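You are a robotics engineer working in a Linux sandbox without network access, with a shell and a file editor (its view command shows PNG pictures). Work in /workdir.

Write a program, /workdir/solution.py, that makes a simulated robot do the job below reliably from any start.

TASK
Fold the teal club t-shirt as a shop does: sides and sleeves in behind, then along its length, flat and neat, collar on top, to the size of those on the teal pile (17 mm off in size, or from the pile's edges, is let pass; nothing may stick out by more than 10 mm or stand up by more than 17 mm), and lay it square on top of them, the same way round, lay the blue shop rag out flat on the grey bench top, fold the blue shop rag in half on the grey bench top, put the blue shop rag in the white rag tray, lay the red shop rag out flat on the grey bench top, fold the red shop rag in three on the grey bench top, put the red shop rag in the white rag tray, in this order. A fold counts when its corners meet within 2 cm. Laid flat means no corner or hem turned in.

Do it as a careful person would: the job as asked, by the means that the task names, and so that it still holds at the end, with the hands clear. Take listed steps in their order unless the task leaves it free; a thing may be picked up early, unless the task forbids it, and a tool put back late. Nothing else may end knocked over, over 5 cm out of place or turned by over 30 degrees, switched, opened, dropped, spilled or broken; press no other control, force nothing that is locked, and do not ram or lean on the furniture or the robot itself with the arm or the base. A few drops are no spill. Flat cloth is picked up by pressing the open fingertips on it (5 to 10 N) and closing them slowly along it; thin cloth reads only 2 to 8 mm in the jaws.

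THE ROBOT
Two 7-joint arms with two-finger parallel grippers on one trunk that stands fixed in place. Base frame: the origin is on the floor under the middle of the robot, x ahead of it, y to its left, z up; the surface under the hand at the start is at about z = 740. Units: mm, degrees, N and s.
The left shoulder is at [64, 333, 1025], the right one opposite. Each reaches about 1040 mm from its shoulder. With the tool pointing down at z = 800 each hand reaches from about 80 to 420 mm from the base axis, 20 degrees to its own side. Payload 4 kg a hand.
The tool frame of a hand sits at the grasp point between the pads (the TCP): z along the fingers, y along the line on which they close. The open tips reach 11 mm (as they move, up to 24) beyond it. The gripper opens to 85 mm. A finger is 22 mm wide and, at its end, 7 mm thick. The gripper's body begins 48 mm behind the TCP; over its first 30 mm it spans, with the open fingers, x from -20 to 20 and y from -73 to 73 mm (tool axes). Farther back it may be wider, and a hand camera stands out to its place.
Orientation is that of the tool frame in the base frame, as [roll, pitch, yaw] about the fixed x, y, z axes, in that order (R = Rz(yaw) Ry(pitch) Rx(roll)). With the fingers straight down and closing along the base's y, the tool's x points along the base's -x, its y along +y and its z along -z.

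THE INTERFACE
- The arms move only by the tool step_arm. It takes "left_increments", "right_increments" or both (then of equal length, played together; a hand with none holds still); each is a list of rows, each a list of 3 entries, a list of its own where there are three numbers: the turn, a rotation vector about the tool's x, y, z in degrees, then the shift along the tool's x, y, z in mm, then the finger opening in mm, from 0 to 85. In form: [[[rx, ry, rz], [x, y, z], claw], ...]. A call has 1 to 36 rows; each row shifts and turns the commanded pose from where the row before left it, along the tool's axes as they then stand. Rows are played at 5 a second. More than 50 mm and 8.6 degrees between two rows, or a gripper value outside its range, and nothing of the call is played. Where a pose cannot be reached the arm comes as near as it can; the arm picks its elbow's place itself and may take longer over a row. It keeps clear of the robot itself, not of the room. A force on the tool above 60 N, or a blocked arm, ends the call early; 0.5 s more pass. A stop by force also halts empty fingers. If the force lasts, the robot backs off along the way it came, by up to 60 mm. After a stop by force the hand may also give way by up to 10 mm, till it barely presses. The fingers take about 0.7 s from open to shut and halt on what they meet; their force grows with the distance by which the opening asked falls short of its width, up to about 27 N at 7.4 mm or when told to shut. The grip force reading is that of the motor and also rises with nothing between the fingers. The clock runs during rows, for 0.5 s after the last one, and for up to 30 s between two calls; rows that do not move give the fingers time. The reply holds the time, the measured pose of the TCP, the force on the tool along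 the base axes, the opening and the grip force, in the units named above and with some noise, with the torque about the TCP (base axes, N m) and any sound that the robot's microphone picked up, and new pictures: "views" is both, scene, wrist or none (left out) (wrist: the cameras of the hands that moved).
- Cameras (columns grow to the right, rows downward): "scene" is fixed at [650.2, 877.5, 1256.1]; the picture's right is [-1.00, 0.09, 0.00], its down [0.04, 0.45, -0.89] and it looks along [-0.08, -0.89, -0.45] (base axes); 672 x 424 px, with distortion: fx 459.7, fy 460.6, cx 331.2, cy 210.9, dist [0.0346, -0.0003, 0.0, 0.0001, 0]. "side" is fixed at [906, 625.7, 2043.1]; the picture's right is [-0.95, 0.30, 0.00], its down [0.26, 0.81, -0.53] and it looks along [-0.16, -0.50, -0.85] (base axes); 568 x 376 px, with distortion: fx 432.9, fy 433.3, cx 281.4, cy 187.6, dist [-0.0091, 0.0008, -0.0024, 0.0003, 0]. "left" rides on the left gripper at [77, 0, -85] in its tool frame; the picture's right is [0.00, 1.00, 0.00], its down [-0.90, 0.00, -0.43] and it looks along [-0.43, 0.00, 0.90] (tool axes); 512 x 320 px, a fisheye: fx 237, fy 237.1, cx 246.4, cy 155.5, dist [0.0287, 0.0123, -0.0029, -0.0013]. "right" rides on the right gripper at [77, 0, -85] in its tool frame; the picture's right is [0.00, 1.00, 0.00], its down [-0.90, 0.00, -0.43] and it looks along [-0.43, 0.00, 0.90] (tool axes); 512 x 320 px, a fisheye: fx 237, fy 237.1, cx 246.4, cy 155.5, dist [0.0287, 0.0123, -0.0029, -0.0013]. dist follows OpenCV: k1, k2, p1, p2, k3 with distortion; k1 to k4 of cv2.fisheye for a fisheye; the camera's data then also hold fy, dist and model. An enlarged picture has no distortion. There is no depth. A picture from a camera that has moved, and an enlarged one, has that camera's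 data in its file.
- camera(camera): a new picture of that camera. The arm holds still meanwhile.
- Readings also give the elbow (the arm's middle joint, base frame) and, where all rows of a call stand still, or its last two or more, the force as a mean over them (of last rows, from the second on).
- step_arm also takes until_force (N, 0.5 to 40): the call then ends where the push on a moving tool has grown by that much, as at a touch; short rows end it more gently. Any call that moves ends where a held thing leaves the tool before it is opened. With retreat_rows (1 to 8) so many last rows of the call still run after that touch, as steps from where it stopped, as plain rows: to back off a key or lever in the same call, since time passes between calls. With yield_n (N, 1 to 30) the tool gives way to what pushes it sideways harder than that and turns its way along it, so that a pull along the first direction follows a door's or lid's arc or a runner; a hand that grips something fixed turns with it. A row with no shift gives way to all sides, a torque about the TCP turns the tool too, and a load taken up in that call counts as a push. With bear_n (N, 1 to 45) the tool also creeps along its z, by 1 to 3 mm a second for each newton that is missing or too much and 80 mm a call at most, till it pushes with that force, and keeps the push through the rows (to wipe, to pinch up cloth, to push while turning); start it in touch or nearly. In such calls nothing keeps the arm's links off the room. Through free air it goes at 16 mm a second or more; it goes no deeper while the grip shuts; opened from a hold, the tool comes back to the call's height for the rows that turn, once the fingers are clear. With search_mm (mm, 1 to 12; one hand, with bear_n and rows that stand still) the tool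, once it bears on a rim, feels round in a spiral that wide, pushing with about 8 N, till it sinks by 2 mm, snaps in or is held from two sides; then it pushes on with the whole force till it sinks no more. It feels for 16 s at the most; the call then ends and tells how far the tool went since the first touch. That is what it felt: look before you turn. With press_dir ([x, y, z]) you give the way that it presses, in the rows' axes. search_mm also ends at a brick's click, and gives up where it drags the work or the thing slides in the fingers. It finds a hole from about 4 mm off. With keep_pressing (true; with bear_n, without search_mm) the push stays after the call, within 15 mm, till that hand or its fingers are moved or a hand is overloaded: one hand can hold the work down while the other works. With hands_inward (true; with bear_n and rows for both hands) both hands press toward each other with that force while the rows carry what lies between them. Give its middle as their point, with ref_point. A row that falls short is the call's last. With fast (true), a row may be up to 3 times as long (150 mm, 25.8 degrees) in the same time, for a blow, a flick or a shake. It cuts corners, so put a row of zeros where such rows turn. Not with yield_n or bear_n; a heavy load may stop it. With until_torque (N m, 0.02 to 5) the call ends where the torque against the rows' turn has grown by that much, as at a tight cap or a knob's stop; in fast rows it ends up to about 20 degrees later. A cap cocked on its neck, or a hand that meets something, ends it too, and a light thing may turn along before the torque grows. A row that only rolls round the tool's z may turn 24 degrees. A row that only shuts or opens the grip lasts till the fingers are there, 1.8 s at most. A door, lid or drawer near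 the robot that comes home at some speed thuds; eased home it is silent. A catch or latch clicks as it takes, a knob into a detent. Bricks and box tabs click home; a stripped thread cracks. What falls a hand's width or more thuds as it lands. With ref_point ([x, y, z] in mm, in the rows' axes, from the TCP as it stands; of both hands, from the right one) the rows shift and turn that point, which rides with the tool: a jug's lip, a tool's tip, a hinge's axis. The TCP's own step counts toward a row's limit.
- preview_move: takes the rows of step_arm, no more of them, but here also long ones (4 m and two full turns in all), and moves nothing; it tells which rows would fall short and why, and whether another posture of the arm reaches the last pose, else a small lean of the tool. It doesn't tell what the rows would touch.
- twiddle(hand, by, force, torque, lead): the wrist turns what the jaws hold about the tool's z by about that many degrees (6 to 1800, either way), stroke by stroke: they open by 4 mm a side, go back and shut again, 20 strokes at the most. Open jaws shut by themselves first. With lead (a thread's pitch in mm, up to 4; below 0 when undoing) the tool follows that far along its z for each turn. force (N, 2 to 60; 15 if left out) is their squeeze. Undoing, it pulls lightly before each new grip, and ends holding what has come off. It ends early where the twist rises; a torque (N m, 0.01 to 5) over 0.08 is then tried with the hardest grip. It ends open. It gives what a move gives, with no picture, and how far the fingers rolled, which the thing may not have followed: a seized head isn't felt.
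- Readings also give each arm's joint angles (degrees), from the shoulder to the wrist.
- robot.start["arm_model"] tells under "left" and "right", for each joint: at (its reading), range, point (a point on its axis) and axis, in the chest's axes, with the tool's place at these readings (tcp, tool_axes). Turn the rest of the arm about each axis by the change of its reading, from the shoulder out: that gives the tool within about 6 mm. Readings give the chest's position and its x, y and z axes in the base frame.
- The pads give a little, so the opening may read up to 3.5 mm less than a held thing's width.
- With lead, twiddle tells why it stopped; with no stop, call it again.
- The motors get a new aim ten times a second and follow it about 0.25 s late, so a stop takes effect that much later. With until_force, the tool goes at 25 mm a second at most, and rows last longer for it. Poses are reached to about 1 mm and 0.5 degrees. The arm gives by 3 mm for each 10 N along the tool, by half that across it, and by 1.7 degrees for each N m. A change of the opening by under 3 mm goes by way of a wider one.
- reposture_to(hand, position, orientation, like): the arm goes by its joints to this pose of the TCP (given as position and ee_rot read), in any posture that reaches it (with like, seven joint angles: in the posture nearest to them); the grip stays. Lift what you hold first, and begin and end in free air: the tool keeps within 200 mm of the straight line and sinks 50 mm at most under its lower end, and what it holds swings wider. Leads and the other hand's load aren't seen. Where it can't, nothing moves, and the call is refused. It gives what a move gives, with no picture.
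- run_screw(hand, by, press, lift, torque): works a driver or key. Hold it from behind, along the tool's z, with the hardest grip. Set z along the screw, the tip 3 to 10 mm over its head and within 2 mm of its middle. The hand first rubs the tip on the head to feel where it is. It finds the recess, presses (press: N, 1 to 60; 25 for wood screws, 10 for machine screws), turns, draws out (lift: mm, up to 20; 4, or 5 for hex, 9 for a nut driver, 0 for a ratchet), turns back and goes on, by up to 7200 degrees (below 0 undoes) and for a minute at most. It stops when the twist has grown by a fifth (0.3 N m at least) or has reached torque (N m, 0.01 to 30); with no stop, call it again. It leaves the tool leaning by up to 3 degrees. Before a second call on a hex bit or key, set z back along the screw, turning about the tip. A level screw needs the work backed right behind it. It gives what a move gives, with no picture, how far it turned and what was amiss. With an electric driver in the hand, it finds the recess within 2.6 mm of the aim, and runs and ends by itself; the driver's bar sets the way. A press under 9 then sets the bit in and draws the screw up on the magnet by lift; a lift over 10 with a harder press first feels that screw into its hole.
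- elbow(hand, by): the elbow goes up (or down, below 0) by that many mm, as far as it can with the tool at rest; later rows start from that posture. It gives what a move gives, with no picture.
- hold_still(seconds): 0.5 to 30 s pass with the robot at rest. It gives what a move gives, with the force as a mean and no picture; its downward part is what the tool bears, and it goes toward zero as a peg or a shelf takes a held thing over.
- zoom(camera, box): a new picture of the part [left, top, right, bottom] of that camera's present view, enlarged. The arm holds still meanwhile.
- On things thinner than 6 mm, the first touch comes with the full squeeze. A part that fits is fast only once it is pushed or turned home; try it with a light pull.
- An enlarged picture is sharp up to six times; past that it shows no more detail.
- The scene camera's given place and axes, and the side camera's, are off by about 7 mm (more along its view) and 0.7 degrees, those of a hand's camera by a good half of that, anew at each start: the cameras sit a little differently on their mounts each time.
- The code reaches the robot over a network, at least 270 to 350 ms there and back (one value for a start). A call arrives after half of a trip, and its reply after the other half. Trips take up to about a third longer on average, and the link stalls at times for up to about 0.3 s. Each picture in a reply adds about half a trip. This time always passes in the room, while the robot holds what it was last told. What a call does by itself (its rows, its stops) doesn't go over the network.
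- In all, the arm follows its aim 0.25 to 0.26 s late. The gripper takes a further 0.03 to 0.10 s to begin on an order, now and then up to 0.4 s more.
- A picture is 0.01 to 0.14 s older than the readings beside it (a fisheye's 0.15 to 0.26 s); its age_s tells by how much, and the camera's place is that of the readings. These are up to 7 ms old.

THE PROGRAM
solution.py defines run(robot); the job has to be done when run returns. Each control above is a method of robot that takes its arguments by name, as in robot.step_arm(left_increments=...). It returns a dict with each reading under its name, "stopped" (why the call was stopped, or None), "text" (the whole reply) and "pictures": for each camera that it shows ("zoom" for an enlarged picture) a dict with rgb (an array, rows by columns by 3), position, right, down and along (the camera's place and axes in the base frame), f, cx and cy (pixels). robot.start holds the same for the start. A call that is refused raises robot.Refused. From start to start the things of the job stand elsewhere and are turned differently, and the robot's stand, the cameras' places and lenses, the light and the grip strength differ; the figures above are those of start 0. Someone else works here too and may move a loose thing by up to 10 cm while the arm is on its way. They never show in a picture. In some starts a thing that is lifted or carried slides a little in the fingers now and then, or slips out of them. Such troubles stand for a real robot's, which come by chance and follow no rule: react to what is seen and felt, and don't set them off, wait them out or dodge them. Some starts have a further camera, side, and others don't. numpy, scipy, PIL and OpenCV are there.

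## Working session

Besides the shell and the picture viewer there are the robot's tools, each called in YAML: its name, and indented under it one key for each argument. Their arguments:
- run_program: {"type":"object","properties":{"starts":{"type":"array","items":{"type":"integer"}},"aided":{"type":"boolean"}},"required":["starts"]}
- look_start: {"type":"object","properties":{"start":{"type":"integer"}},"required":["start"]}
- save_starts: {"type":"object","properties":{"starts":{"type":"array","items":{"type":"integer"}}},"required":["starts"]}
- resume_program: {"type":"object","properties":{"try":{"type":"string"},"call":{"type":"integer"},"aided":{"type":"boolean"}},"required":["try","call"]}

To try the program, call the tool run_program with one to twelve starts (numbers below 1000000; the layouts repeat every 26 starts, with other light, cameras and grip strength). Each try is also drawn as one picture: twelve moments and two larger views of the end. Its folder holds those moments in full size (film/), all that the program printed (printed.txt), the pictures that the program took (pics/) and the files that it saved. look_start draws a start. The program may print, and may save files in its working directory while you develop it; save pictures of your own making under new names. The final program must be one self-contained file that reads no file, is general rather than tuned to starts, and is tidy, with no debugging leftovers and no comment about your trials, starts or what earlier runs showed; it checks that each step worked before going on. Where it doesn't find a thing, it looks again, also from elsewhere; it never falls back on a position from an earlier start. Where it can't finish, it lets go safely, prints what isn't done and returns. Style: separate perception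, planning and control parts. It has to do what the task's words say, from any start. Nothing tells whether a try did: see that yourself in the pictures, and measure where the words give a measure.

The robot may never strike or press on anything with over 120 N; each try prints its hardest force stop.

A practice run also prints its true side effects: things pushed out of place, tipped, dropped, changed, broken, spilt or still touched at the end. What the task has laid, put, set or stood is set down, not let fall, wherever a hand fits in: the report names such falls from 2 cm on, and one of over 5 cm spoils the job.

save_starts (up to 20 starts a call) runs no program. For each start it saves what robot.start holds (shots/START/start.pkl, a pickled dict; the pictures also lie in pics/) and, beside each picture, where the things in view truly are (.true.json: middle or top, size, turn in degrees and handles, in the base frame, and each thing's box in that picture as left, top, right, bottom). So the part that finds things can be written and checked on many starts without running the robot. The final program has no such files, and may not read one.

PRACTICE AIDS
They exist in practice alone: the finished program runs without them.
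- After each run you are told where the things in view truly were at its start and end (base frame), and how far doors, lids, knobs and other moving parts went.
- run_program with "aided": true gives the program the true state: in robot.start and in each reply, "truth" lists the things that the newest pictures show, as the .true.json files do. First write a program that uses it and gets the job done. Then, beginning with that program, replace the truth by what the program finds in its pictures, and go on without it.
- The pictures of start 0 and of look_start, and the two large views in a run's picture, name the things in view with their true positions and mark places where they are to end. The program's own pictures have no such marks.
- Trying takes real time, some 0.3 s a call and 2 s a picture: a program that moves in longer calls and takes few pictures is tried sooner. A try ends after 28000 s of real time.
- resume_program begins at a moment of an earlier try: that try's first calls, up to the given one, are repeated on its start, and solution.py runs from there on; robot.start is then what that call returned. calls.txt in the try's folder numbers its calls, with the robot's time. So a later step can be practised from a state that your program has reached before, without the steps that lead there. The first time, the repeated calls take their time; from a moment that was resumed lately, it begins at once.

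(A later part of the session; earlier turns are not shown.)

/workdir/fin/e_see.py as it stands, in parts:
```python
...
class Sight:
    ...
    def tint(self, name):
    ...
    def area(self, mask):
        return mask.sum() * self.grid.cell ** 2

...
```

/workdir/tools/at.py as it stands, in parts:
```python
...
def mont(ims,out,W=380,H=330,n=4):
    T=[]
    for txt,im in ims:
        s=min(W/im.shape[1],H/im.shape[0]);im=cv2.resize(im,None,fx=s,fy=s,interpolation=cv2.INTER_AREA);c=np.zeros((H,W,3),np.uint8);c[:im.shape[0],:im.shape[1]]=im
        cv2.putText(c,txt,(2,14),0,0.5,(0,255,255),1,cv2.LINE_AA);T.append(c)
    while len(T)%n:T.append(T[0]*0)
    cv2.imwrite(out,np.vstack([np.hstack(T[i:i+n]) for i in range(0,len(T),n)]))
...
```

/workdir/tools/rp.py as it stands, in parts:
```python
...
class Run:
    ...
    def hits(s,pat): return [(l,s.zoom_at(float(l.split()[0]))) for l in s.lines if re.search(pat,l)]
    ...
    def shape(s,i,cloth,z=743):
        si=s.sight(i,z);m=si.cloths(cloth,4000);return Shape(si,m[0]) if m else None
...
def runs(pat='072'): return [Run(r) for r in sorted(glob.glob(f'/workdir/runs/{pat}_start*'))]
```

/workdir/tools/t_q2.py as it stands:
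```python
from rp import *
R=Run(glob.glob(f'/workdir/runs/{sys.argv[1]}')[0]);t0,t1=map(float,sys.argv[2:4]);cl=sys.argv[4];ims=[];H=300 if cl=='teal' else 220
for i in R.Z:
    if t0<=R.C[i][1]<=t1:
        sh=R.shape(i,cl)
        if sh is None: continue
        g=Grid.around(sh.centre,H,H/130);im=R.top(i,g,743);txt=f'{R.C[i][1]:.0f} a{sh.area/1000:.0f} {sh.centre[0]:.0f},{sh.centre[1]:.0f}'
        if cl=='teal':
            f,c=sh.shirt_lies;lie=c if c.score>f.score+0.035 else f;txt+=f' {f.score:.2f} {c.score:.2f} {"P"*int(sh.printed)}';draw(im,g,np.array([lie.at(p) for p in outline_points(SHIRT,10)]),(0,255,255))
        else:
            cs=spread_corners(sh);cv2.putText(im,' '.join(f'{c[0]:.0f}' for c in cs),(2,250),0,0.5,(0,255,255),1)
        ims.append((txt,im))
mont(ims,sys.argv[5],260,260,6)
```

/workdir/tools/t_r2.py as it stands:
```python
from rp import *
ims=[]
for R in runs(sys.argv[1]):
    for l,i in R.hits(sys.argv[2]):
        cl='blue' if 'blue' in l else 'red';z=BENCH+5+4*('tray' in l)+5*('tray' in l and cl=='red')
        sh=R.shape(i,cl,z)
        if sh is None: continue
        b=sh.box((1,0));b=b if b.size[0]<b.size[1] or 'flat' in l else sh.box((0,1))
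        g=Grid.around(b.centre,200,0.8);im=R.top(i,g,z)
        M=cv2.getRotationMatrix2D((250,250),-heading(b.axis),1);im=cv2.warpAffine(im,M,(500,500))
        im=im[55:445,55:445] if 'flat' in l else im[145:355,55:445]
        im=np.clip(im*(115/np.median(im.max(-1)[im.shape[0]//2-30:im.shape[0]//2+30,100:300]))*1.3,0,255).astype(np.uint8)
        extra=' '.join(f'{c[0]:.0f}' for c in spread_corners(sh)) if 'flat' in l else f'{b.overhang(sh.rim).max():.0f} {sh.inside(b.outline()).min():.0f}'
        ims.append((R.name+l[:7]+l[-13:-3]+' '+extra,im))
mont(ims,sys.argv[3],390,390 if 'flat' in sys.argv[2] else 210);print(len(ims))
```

View /workdir/out/p.png

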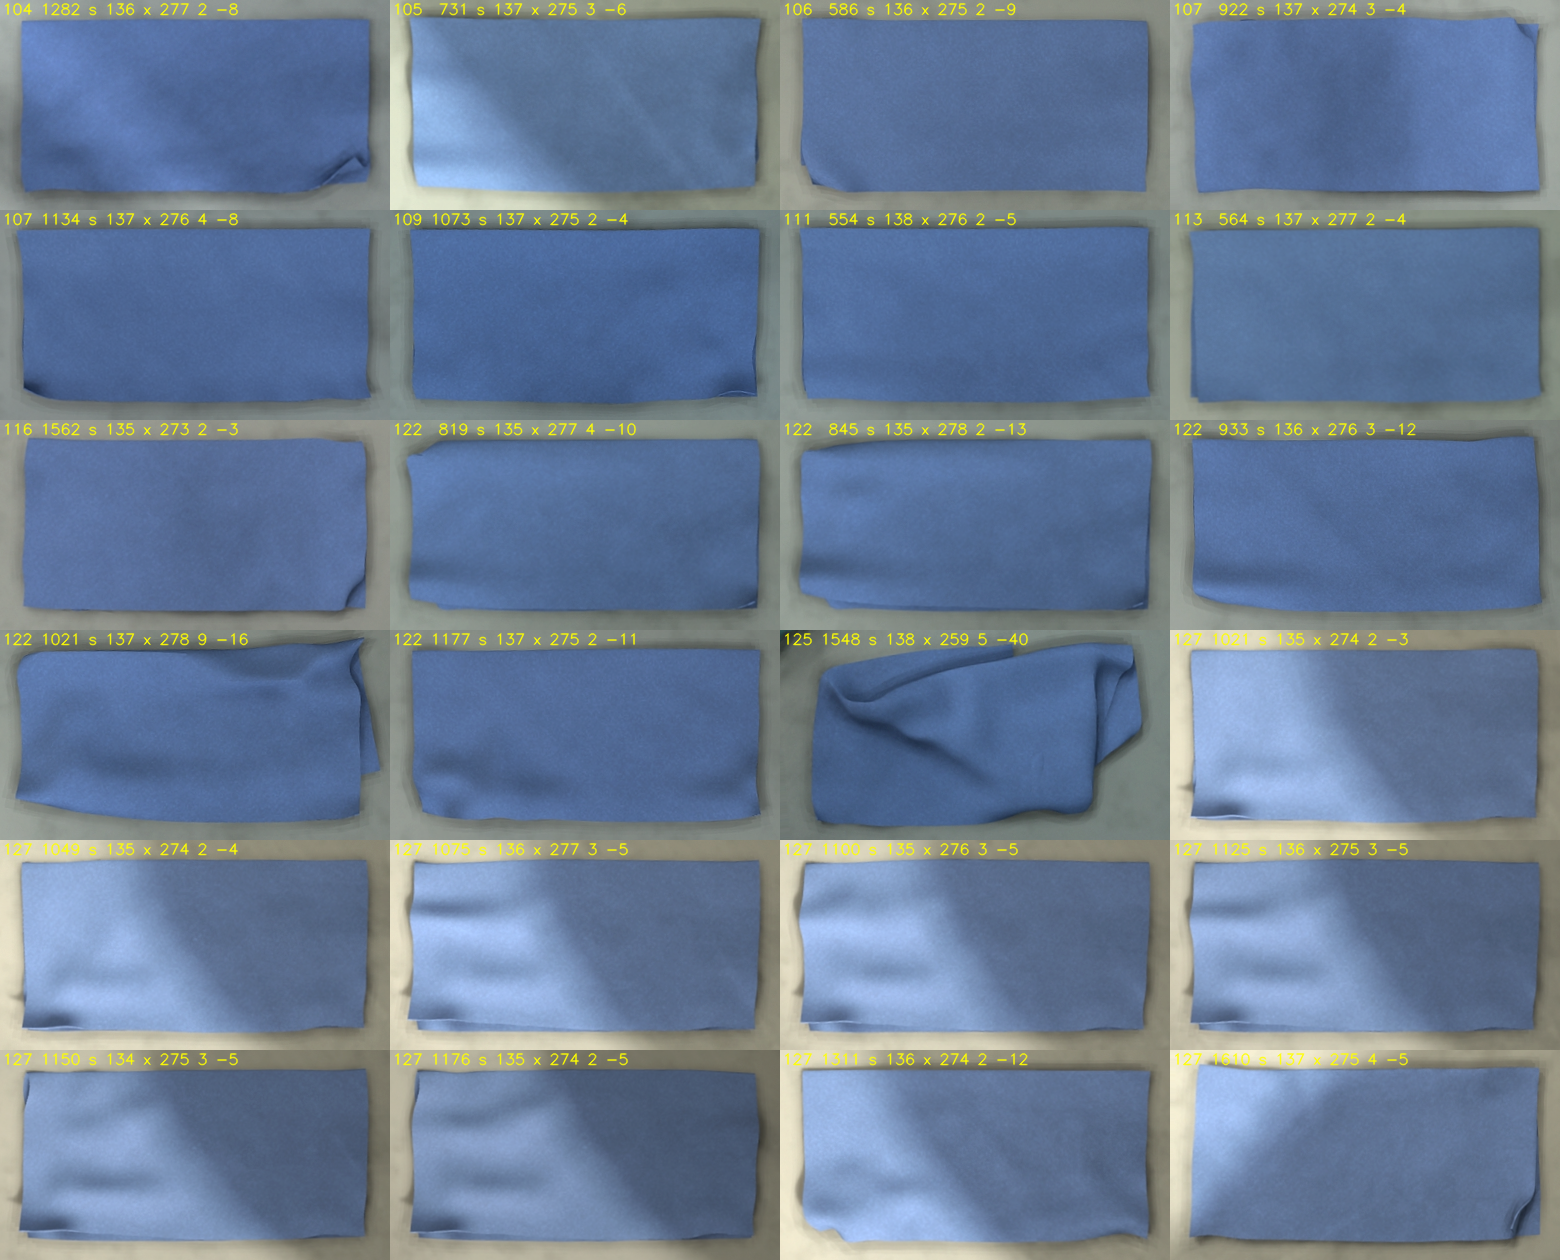

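View /workdir/out/q.png

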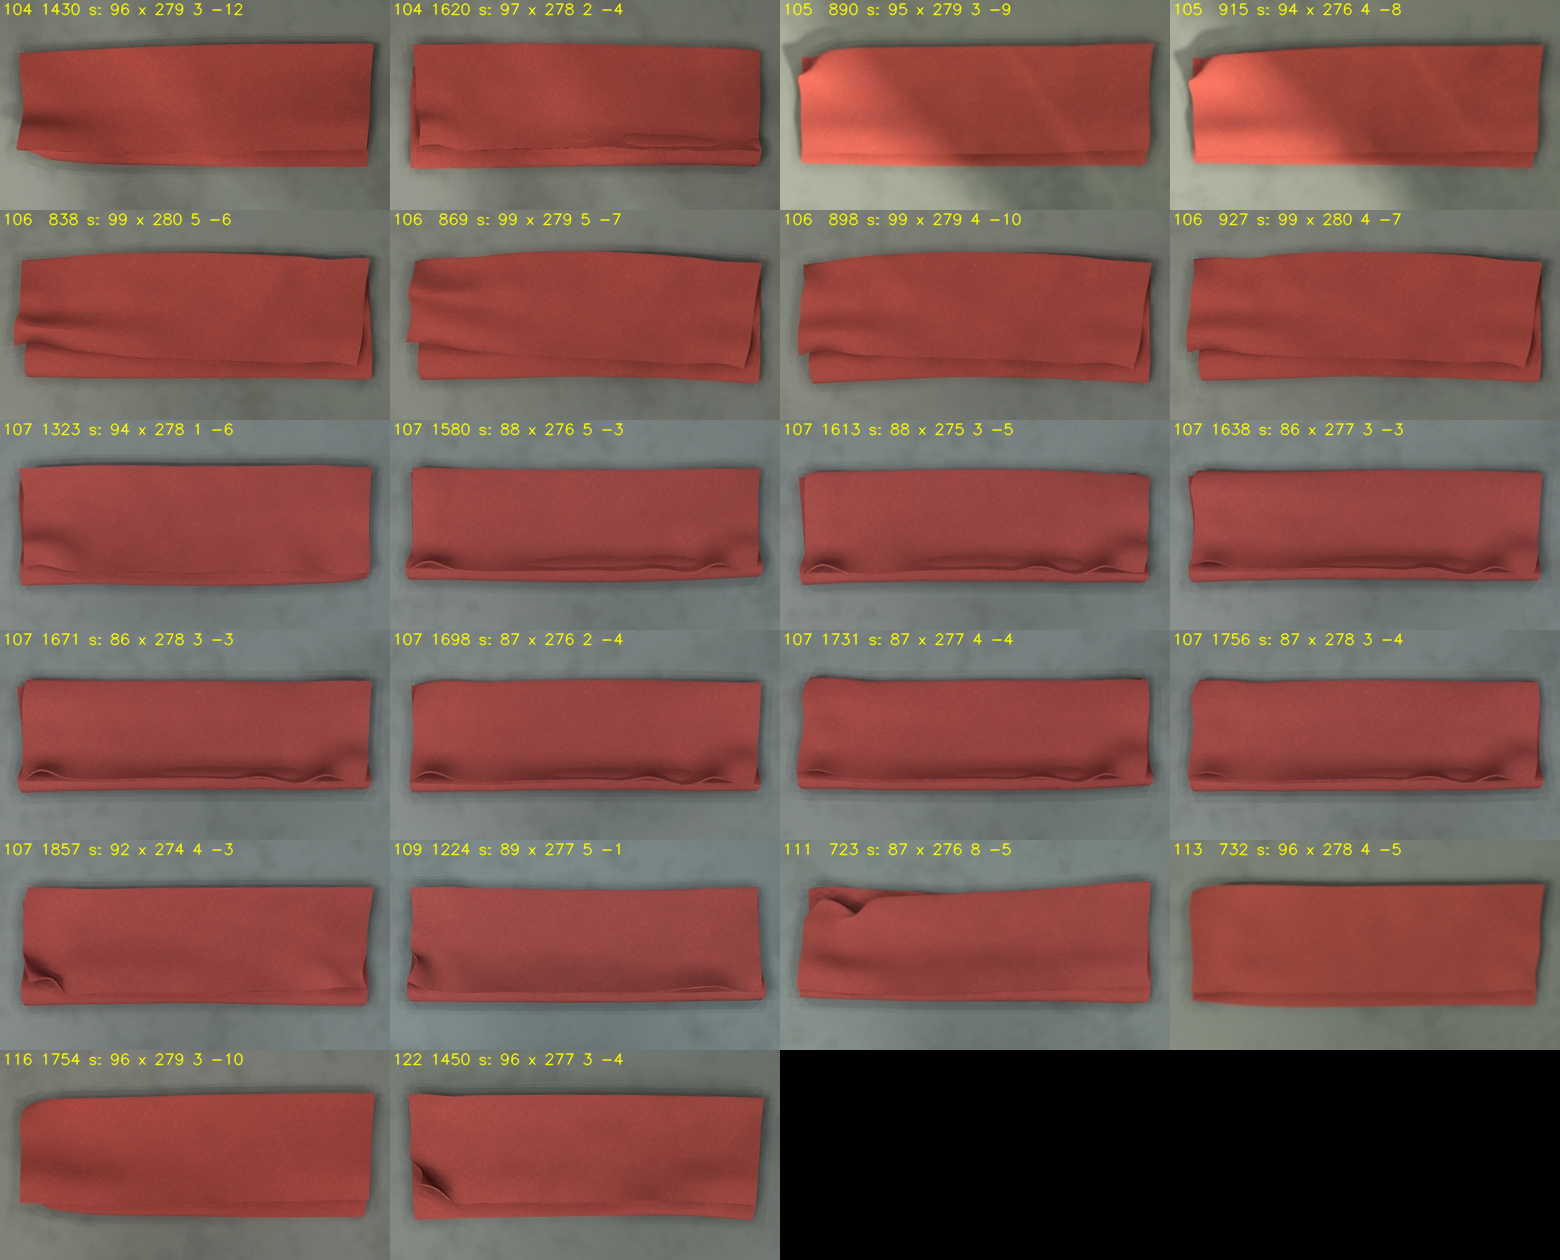

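View /workdir/out/r.png

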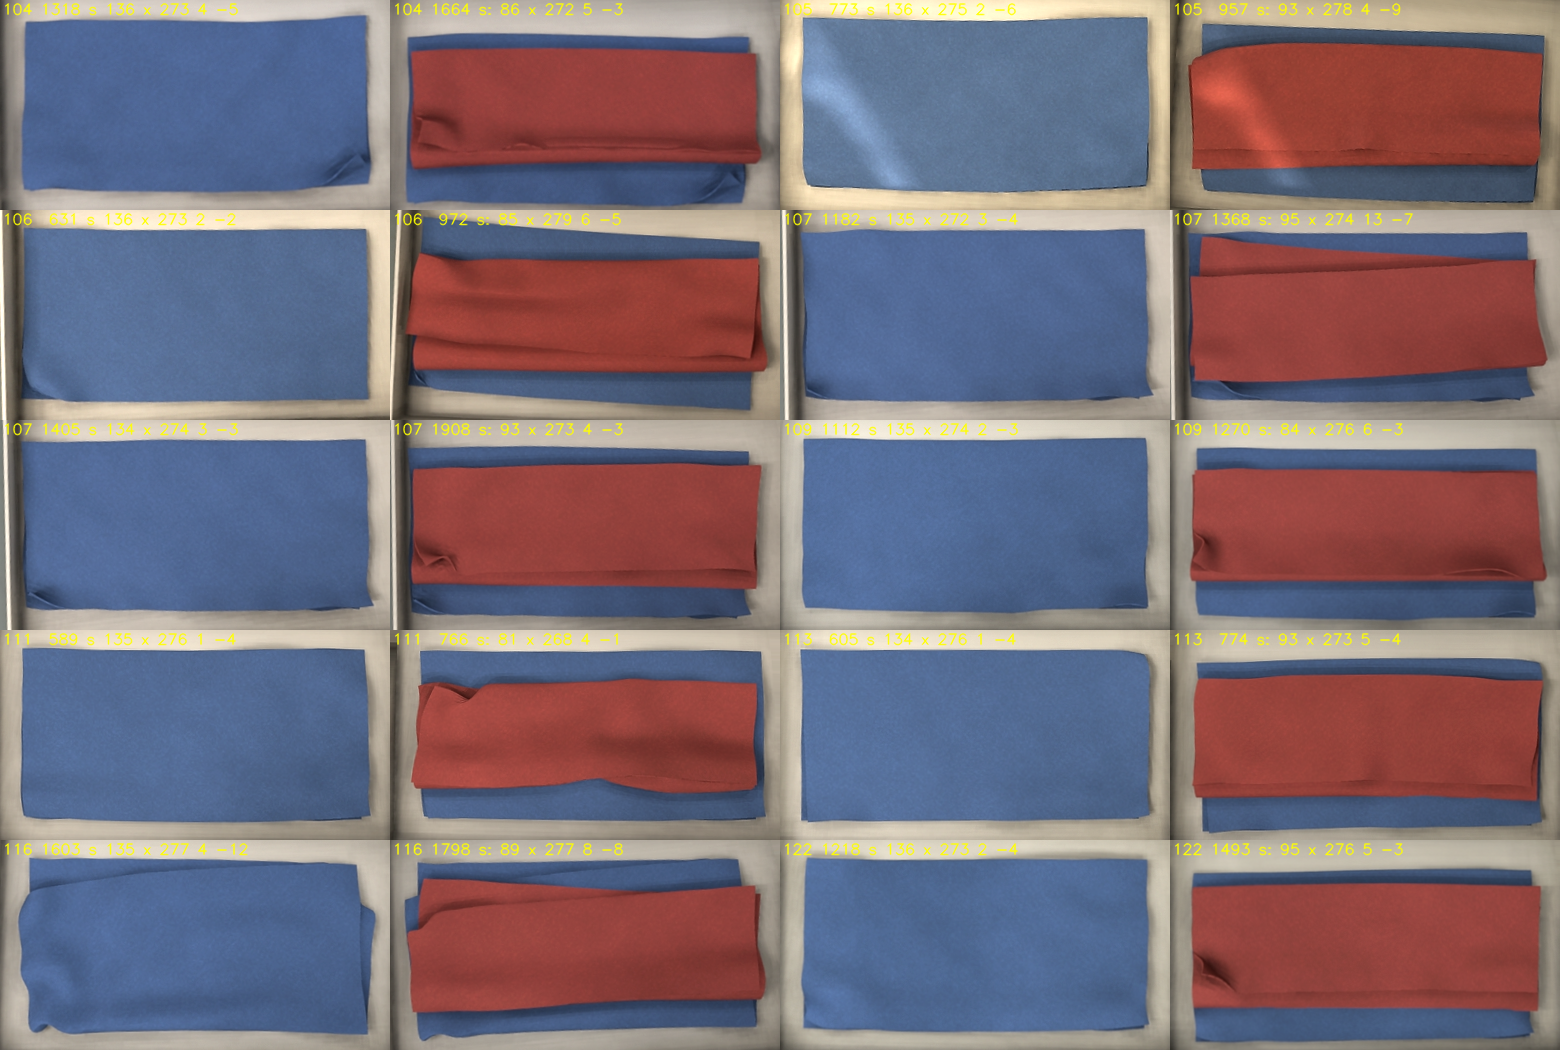

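```bash
cd /workdir/tools; python3 t_r2.py 072 'blue rag lies flat' ../out/p.png & python3 t_r2.py 072 'red rag lies flat' ../out/q.png; wait; cat > t_pk.py <<'E'
from rp import *
ims=[]
for R in runs('072'):
    out=[]
    for i in R.Z:
        t=R.C[i][1]
        if t>float(R.hits('t-shirt lies flat')[0][0].split()[0])+2: break
        sh=R.shape(i,'teal')
        if sh is None or sh.area<100000: continue
        si=sh.sight;br,rd,bl=np.moveaxis(si.colours,-1,0);core=sh.depth>12
        pale=core&~si.tint('teal')&(rd>-0.12)
        out.append(f'{t:.0f}:{si.area(sh.mask&si.tint("pink")):.0f}/{si.area(pale):.0f}')
        if R.name=='127': ims.append((f'{t}',cv2.imread(R.P[i])));print(np.percentile(si.colours[pale],[10,50,90],axis=0).round(2).tolist() if pale.any() else '')
    print(R.name,*out)
mont(ims,'/workdir/out/r.png',400,330)
E
python3 t_pk.py
```

```text
19
22
104 150:0/0 188:0/0 219:0/0
105 154:446/2881 187:0/0 228:0/0 275:109/2450 327:816/6888 370:0/0 404:0/0
106 163:326/2621 213:0/0 248:0/0
107 182:0/0 220:0/0 264:0/0
109 188:0/0 231:0/0 272:0/0 310:0/0
111 143:263/2544 182:0/0 218:0/0
113 134:0/2301 175:3257/6895 210:0/0 252:0/0 289:0/0
116 198:0/0 235:0/0 279:0/0 328:0/0 372:0/0
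118 142:0/62 180:0/0
122 162:296/2522 198:0/0 237:0/0
125 150:0/892 192:3117/6597 235:0/0 270:0/0 312:0/0 364:0/0
[[-0.09, -0.11, -0.02], [0.1, -0.06, -0.01], [0.24, -0.02, -0.0]]
[[0.29, -0.06, 0.06], [0.53, 0.02, 0.1], [0.55, 0.06, 0.11]]
[[0.27, -0.06, 0.05], [0.51, 0.0, 0.1], [0.54, 0.05, 0.11]]
127 146:0/170 180:0/6741 231:0/6837
```

View /workdir/out/p.png

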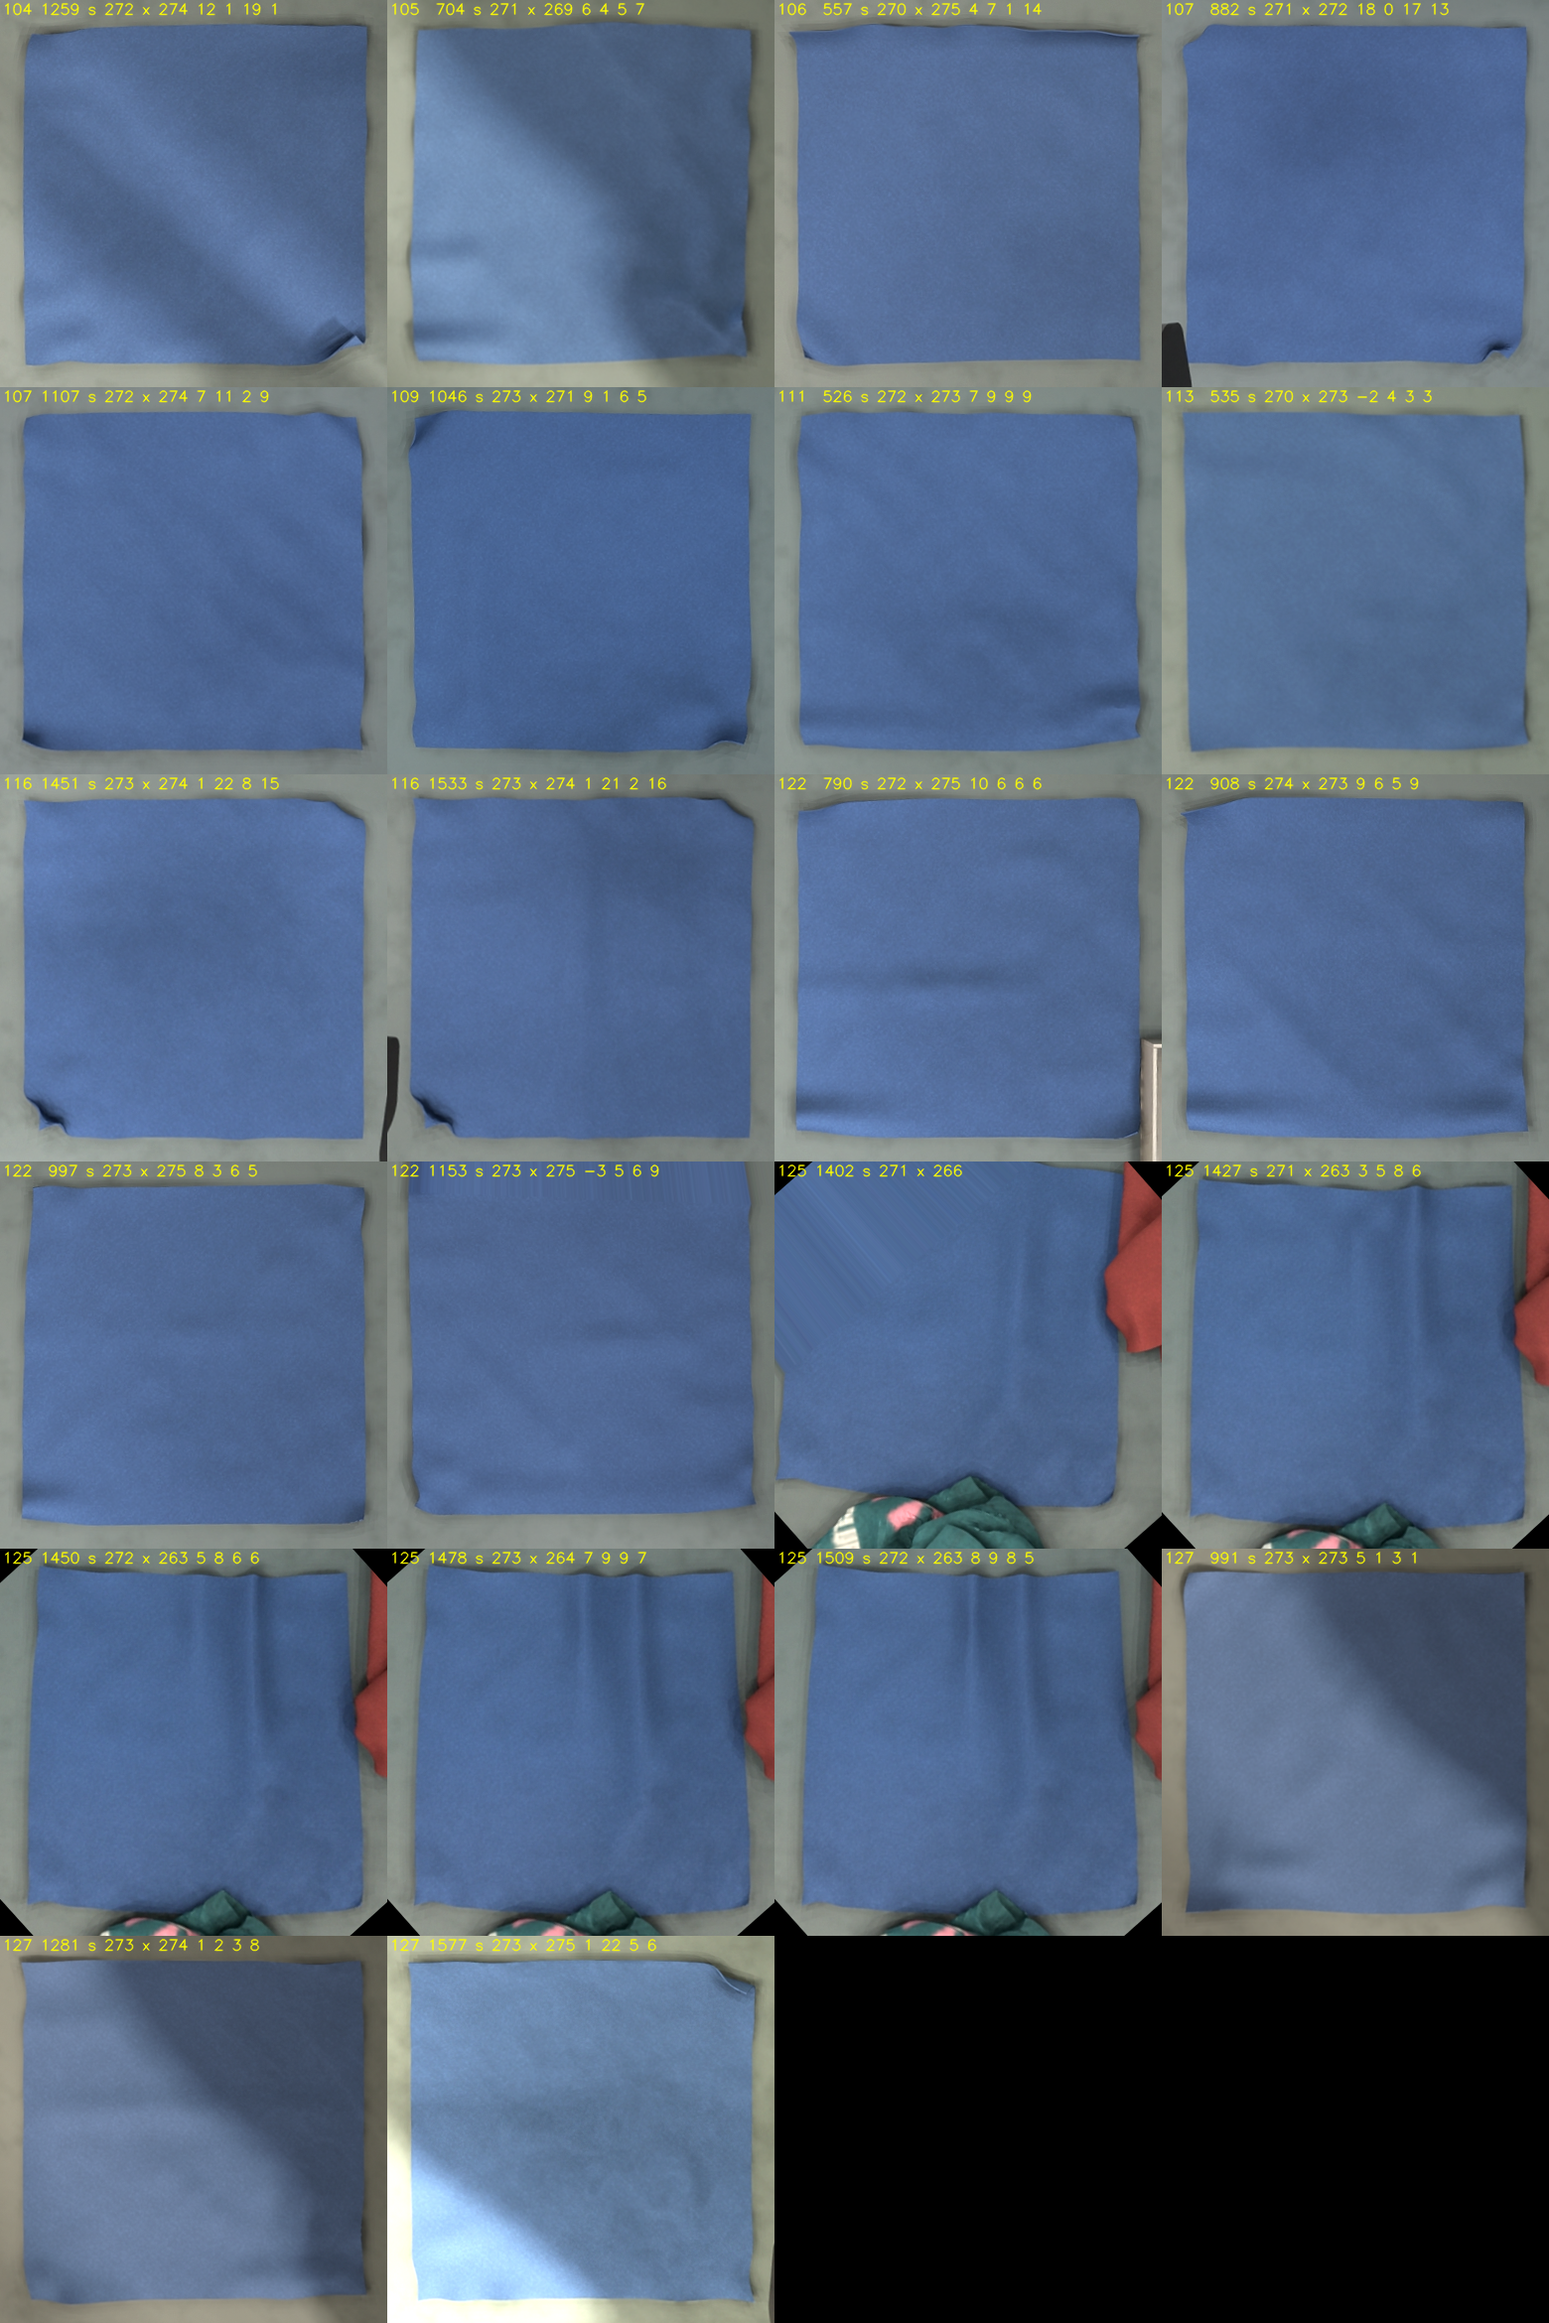

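View /workdir/out/q.png

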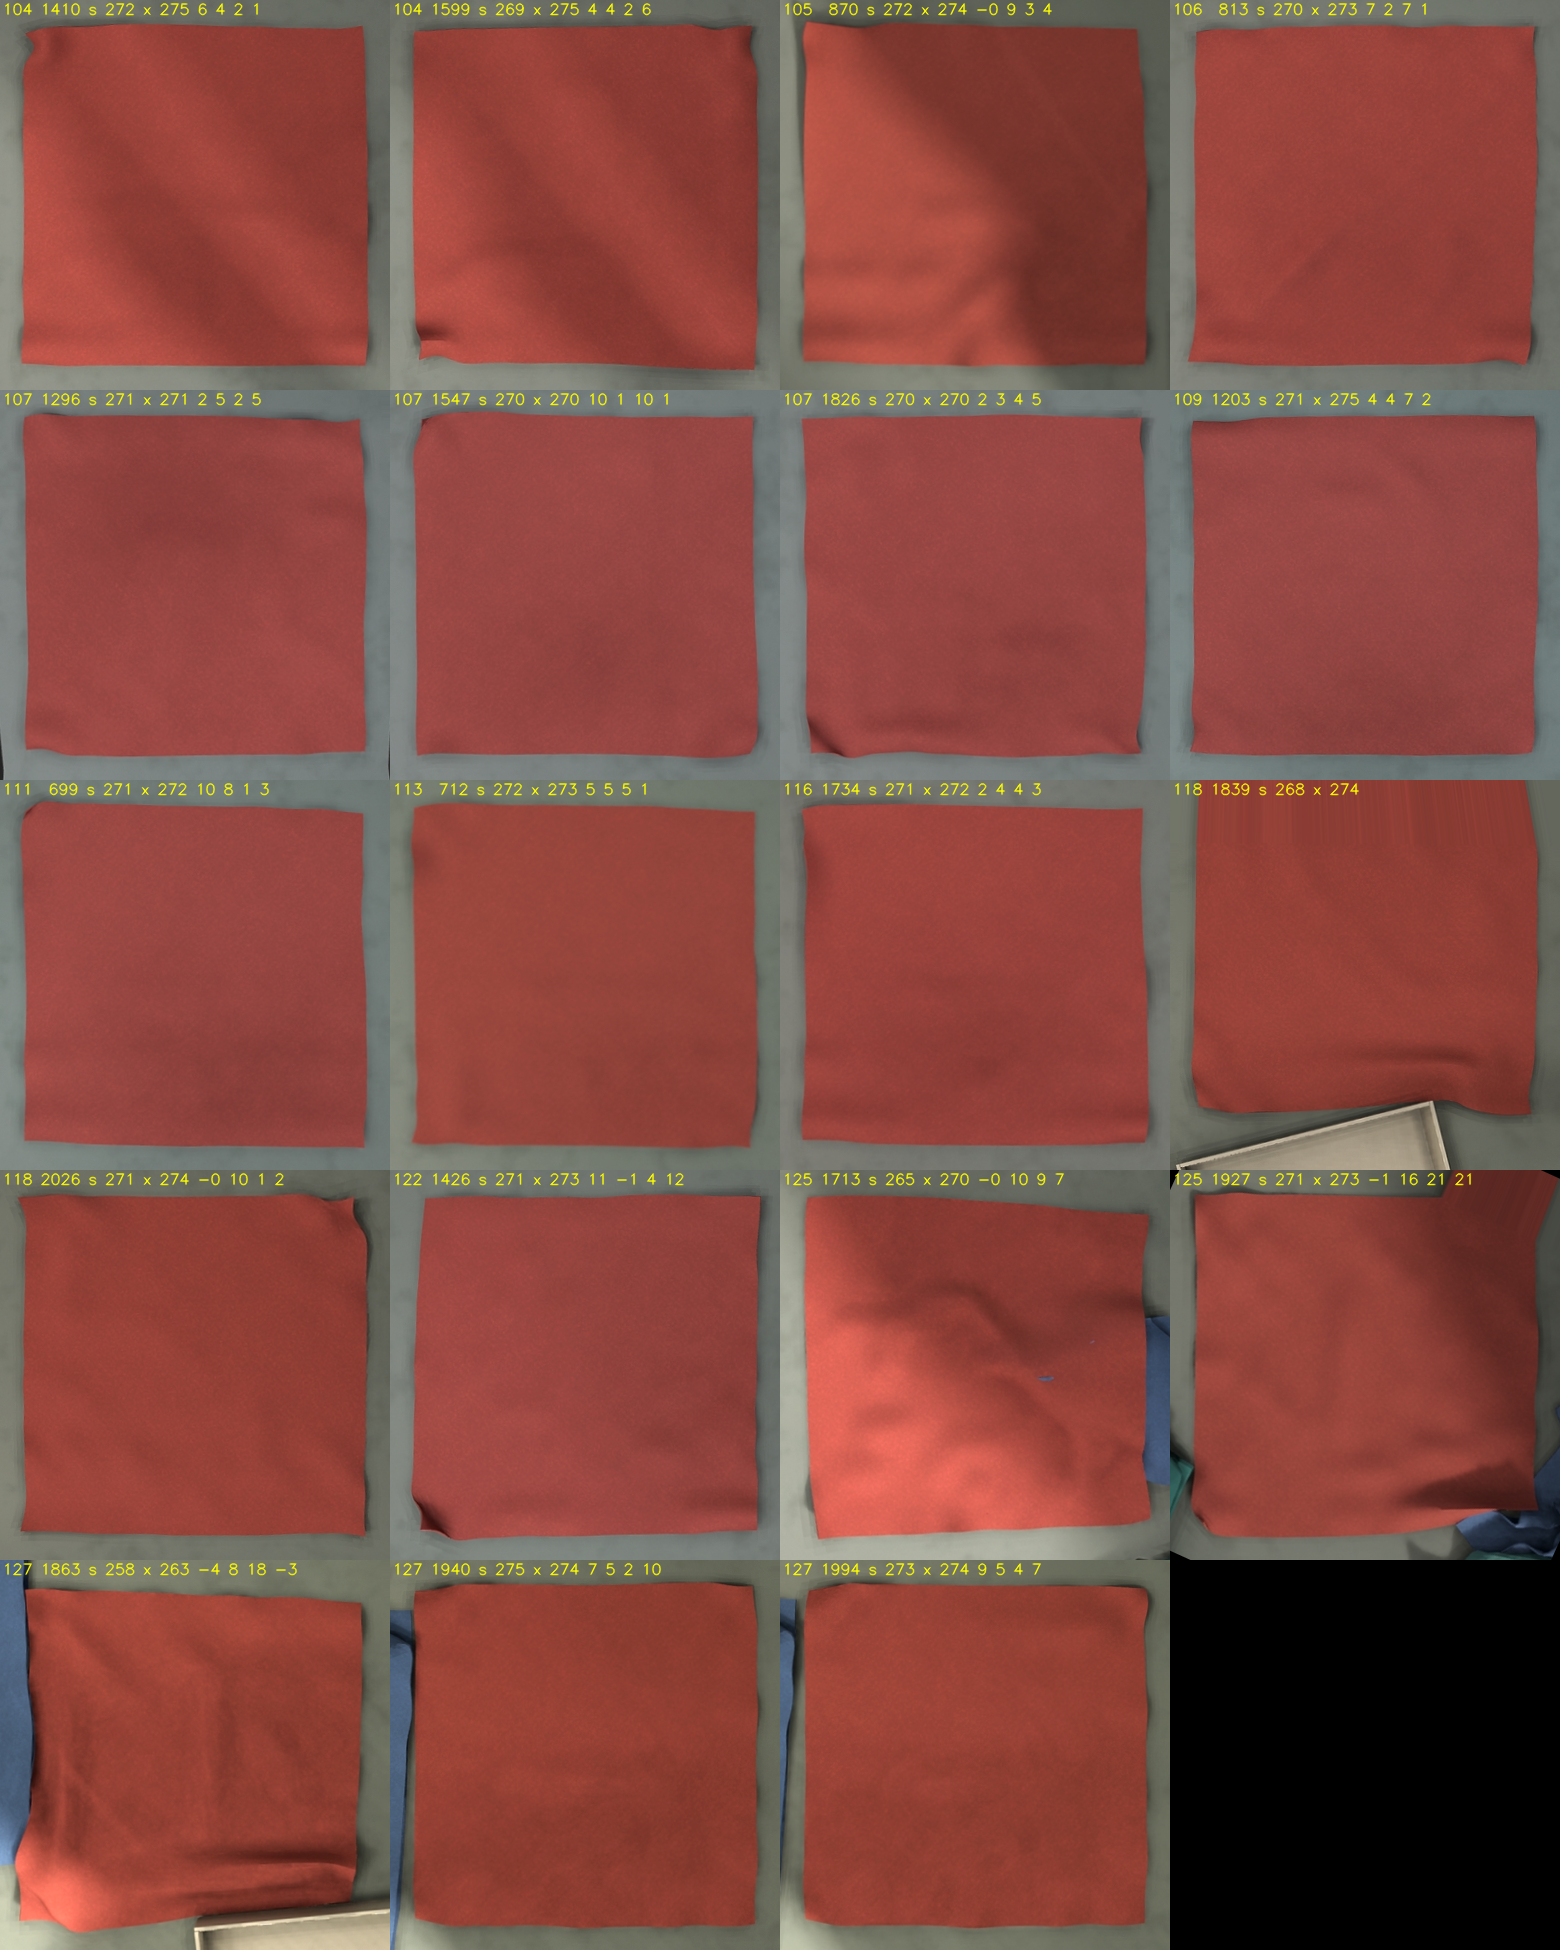

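View /workdir/out/r.png

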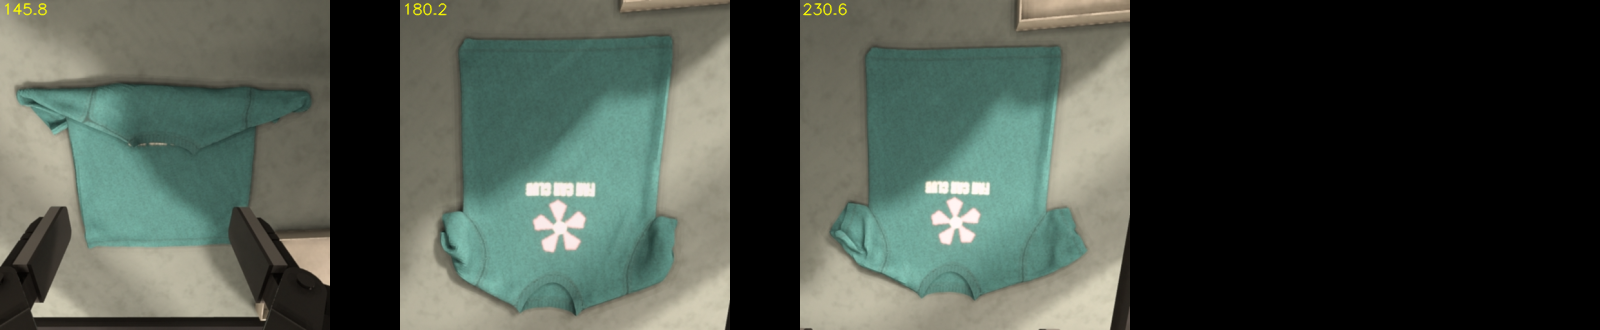

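```bash
cd /workdir/tools; sed -i 's/H=300 if cl==.teal. else 220/H=300 if cl=="teal" else 190/' t_q2.py; (python3 t_q2.py 072_start104 773 1262 blue ../out/p.png; python3 t_q2.py 072_start107 432 1110 blue ../out/q.png) & python3 t_q2.py 072_start116 924 1535 blue ../out/r.png; wait
```

```text
(no output)
```

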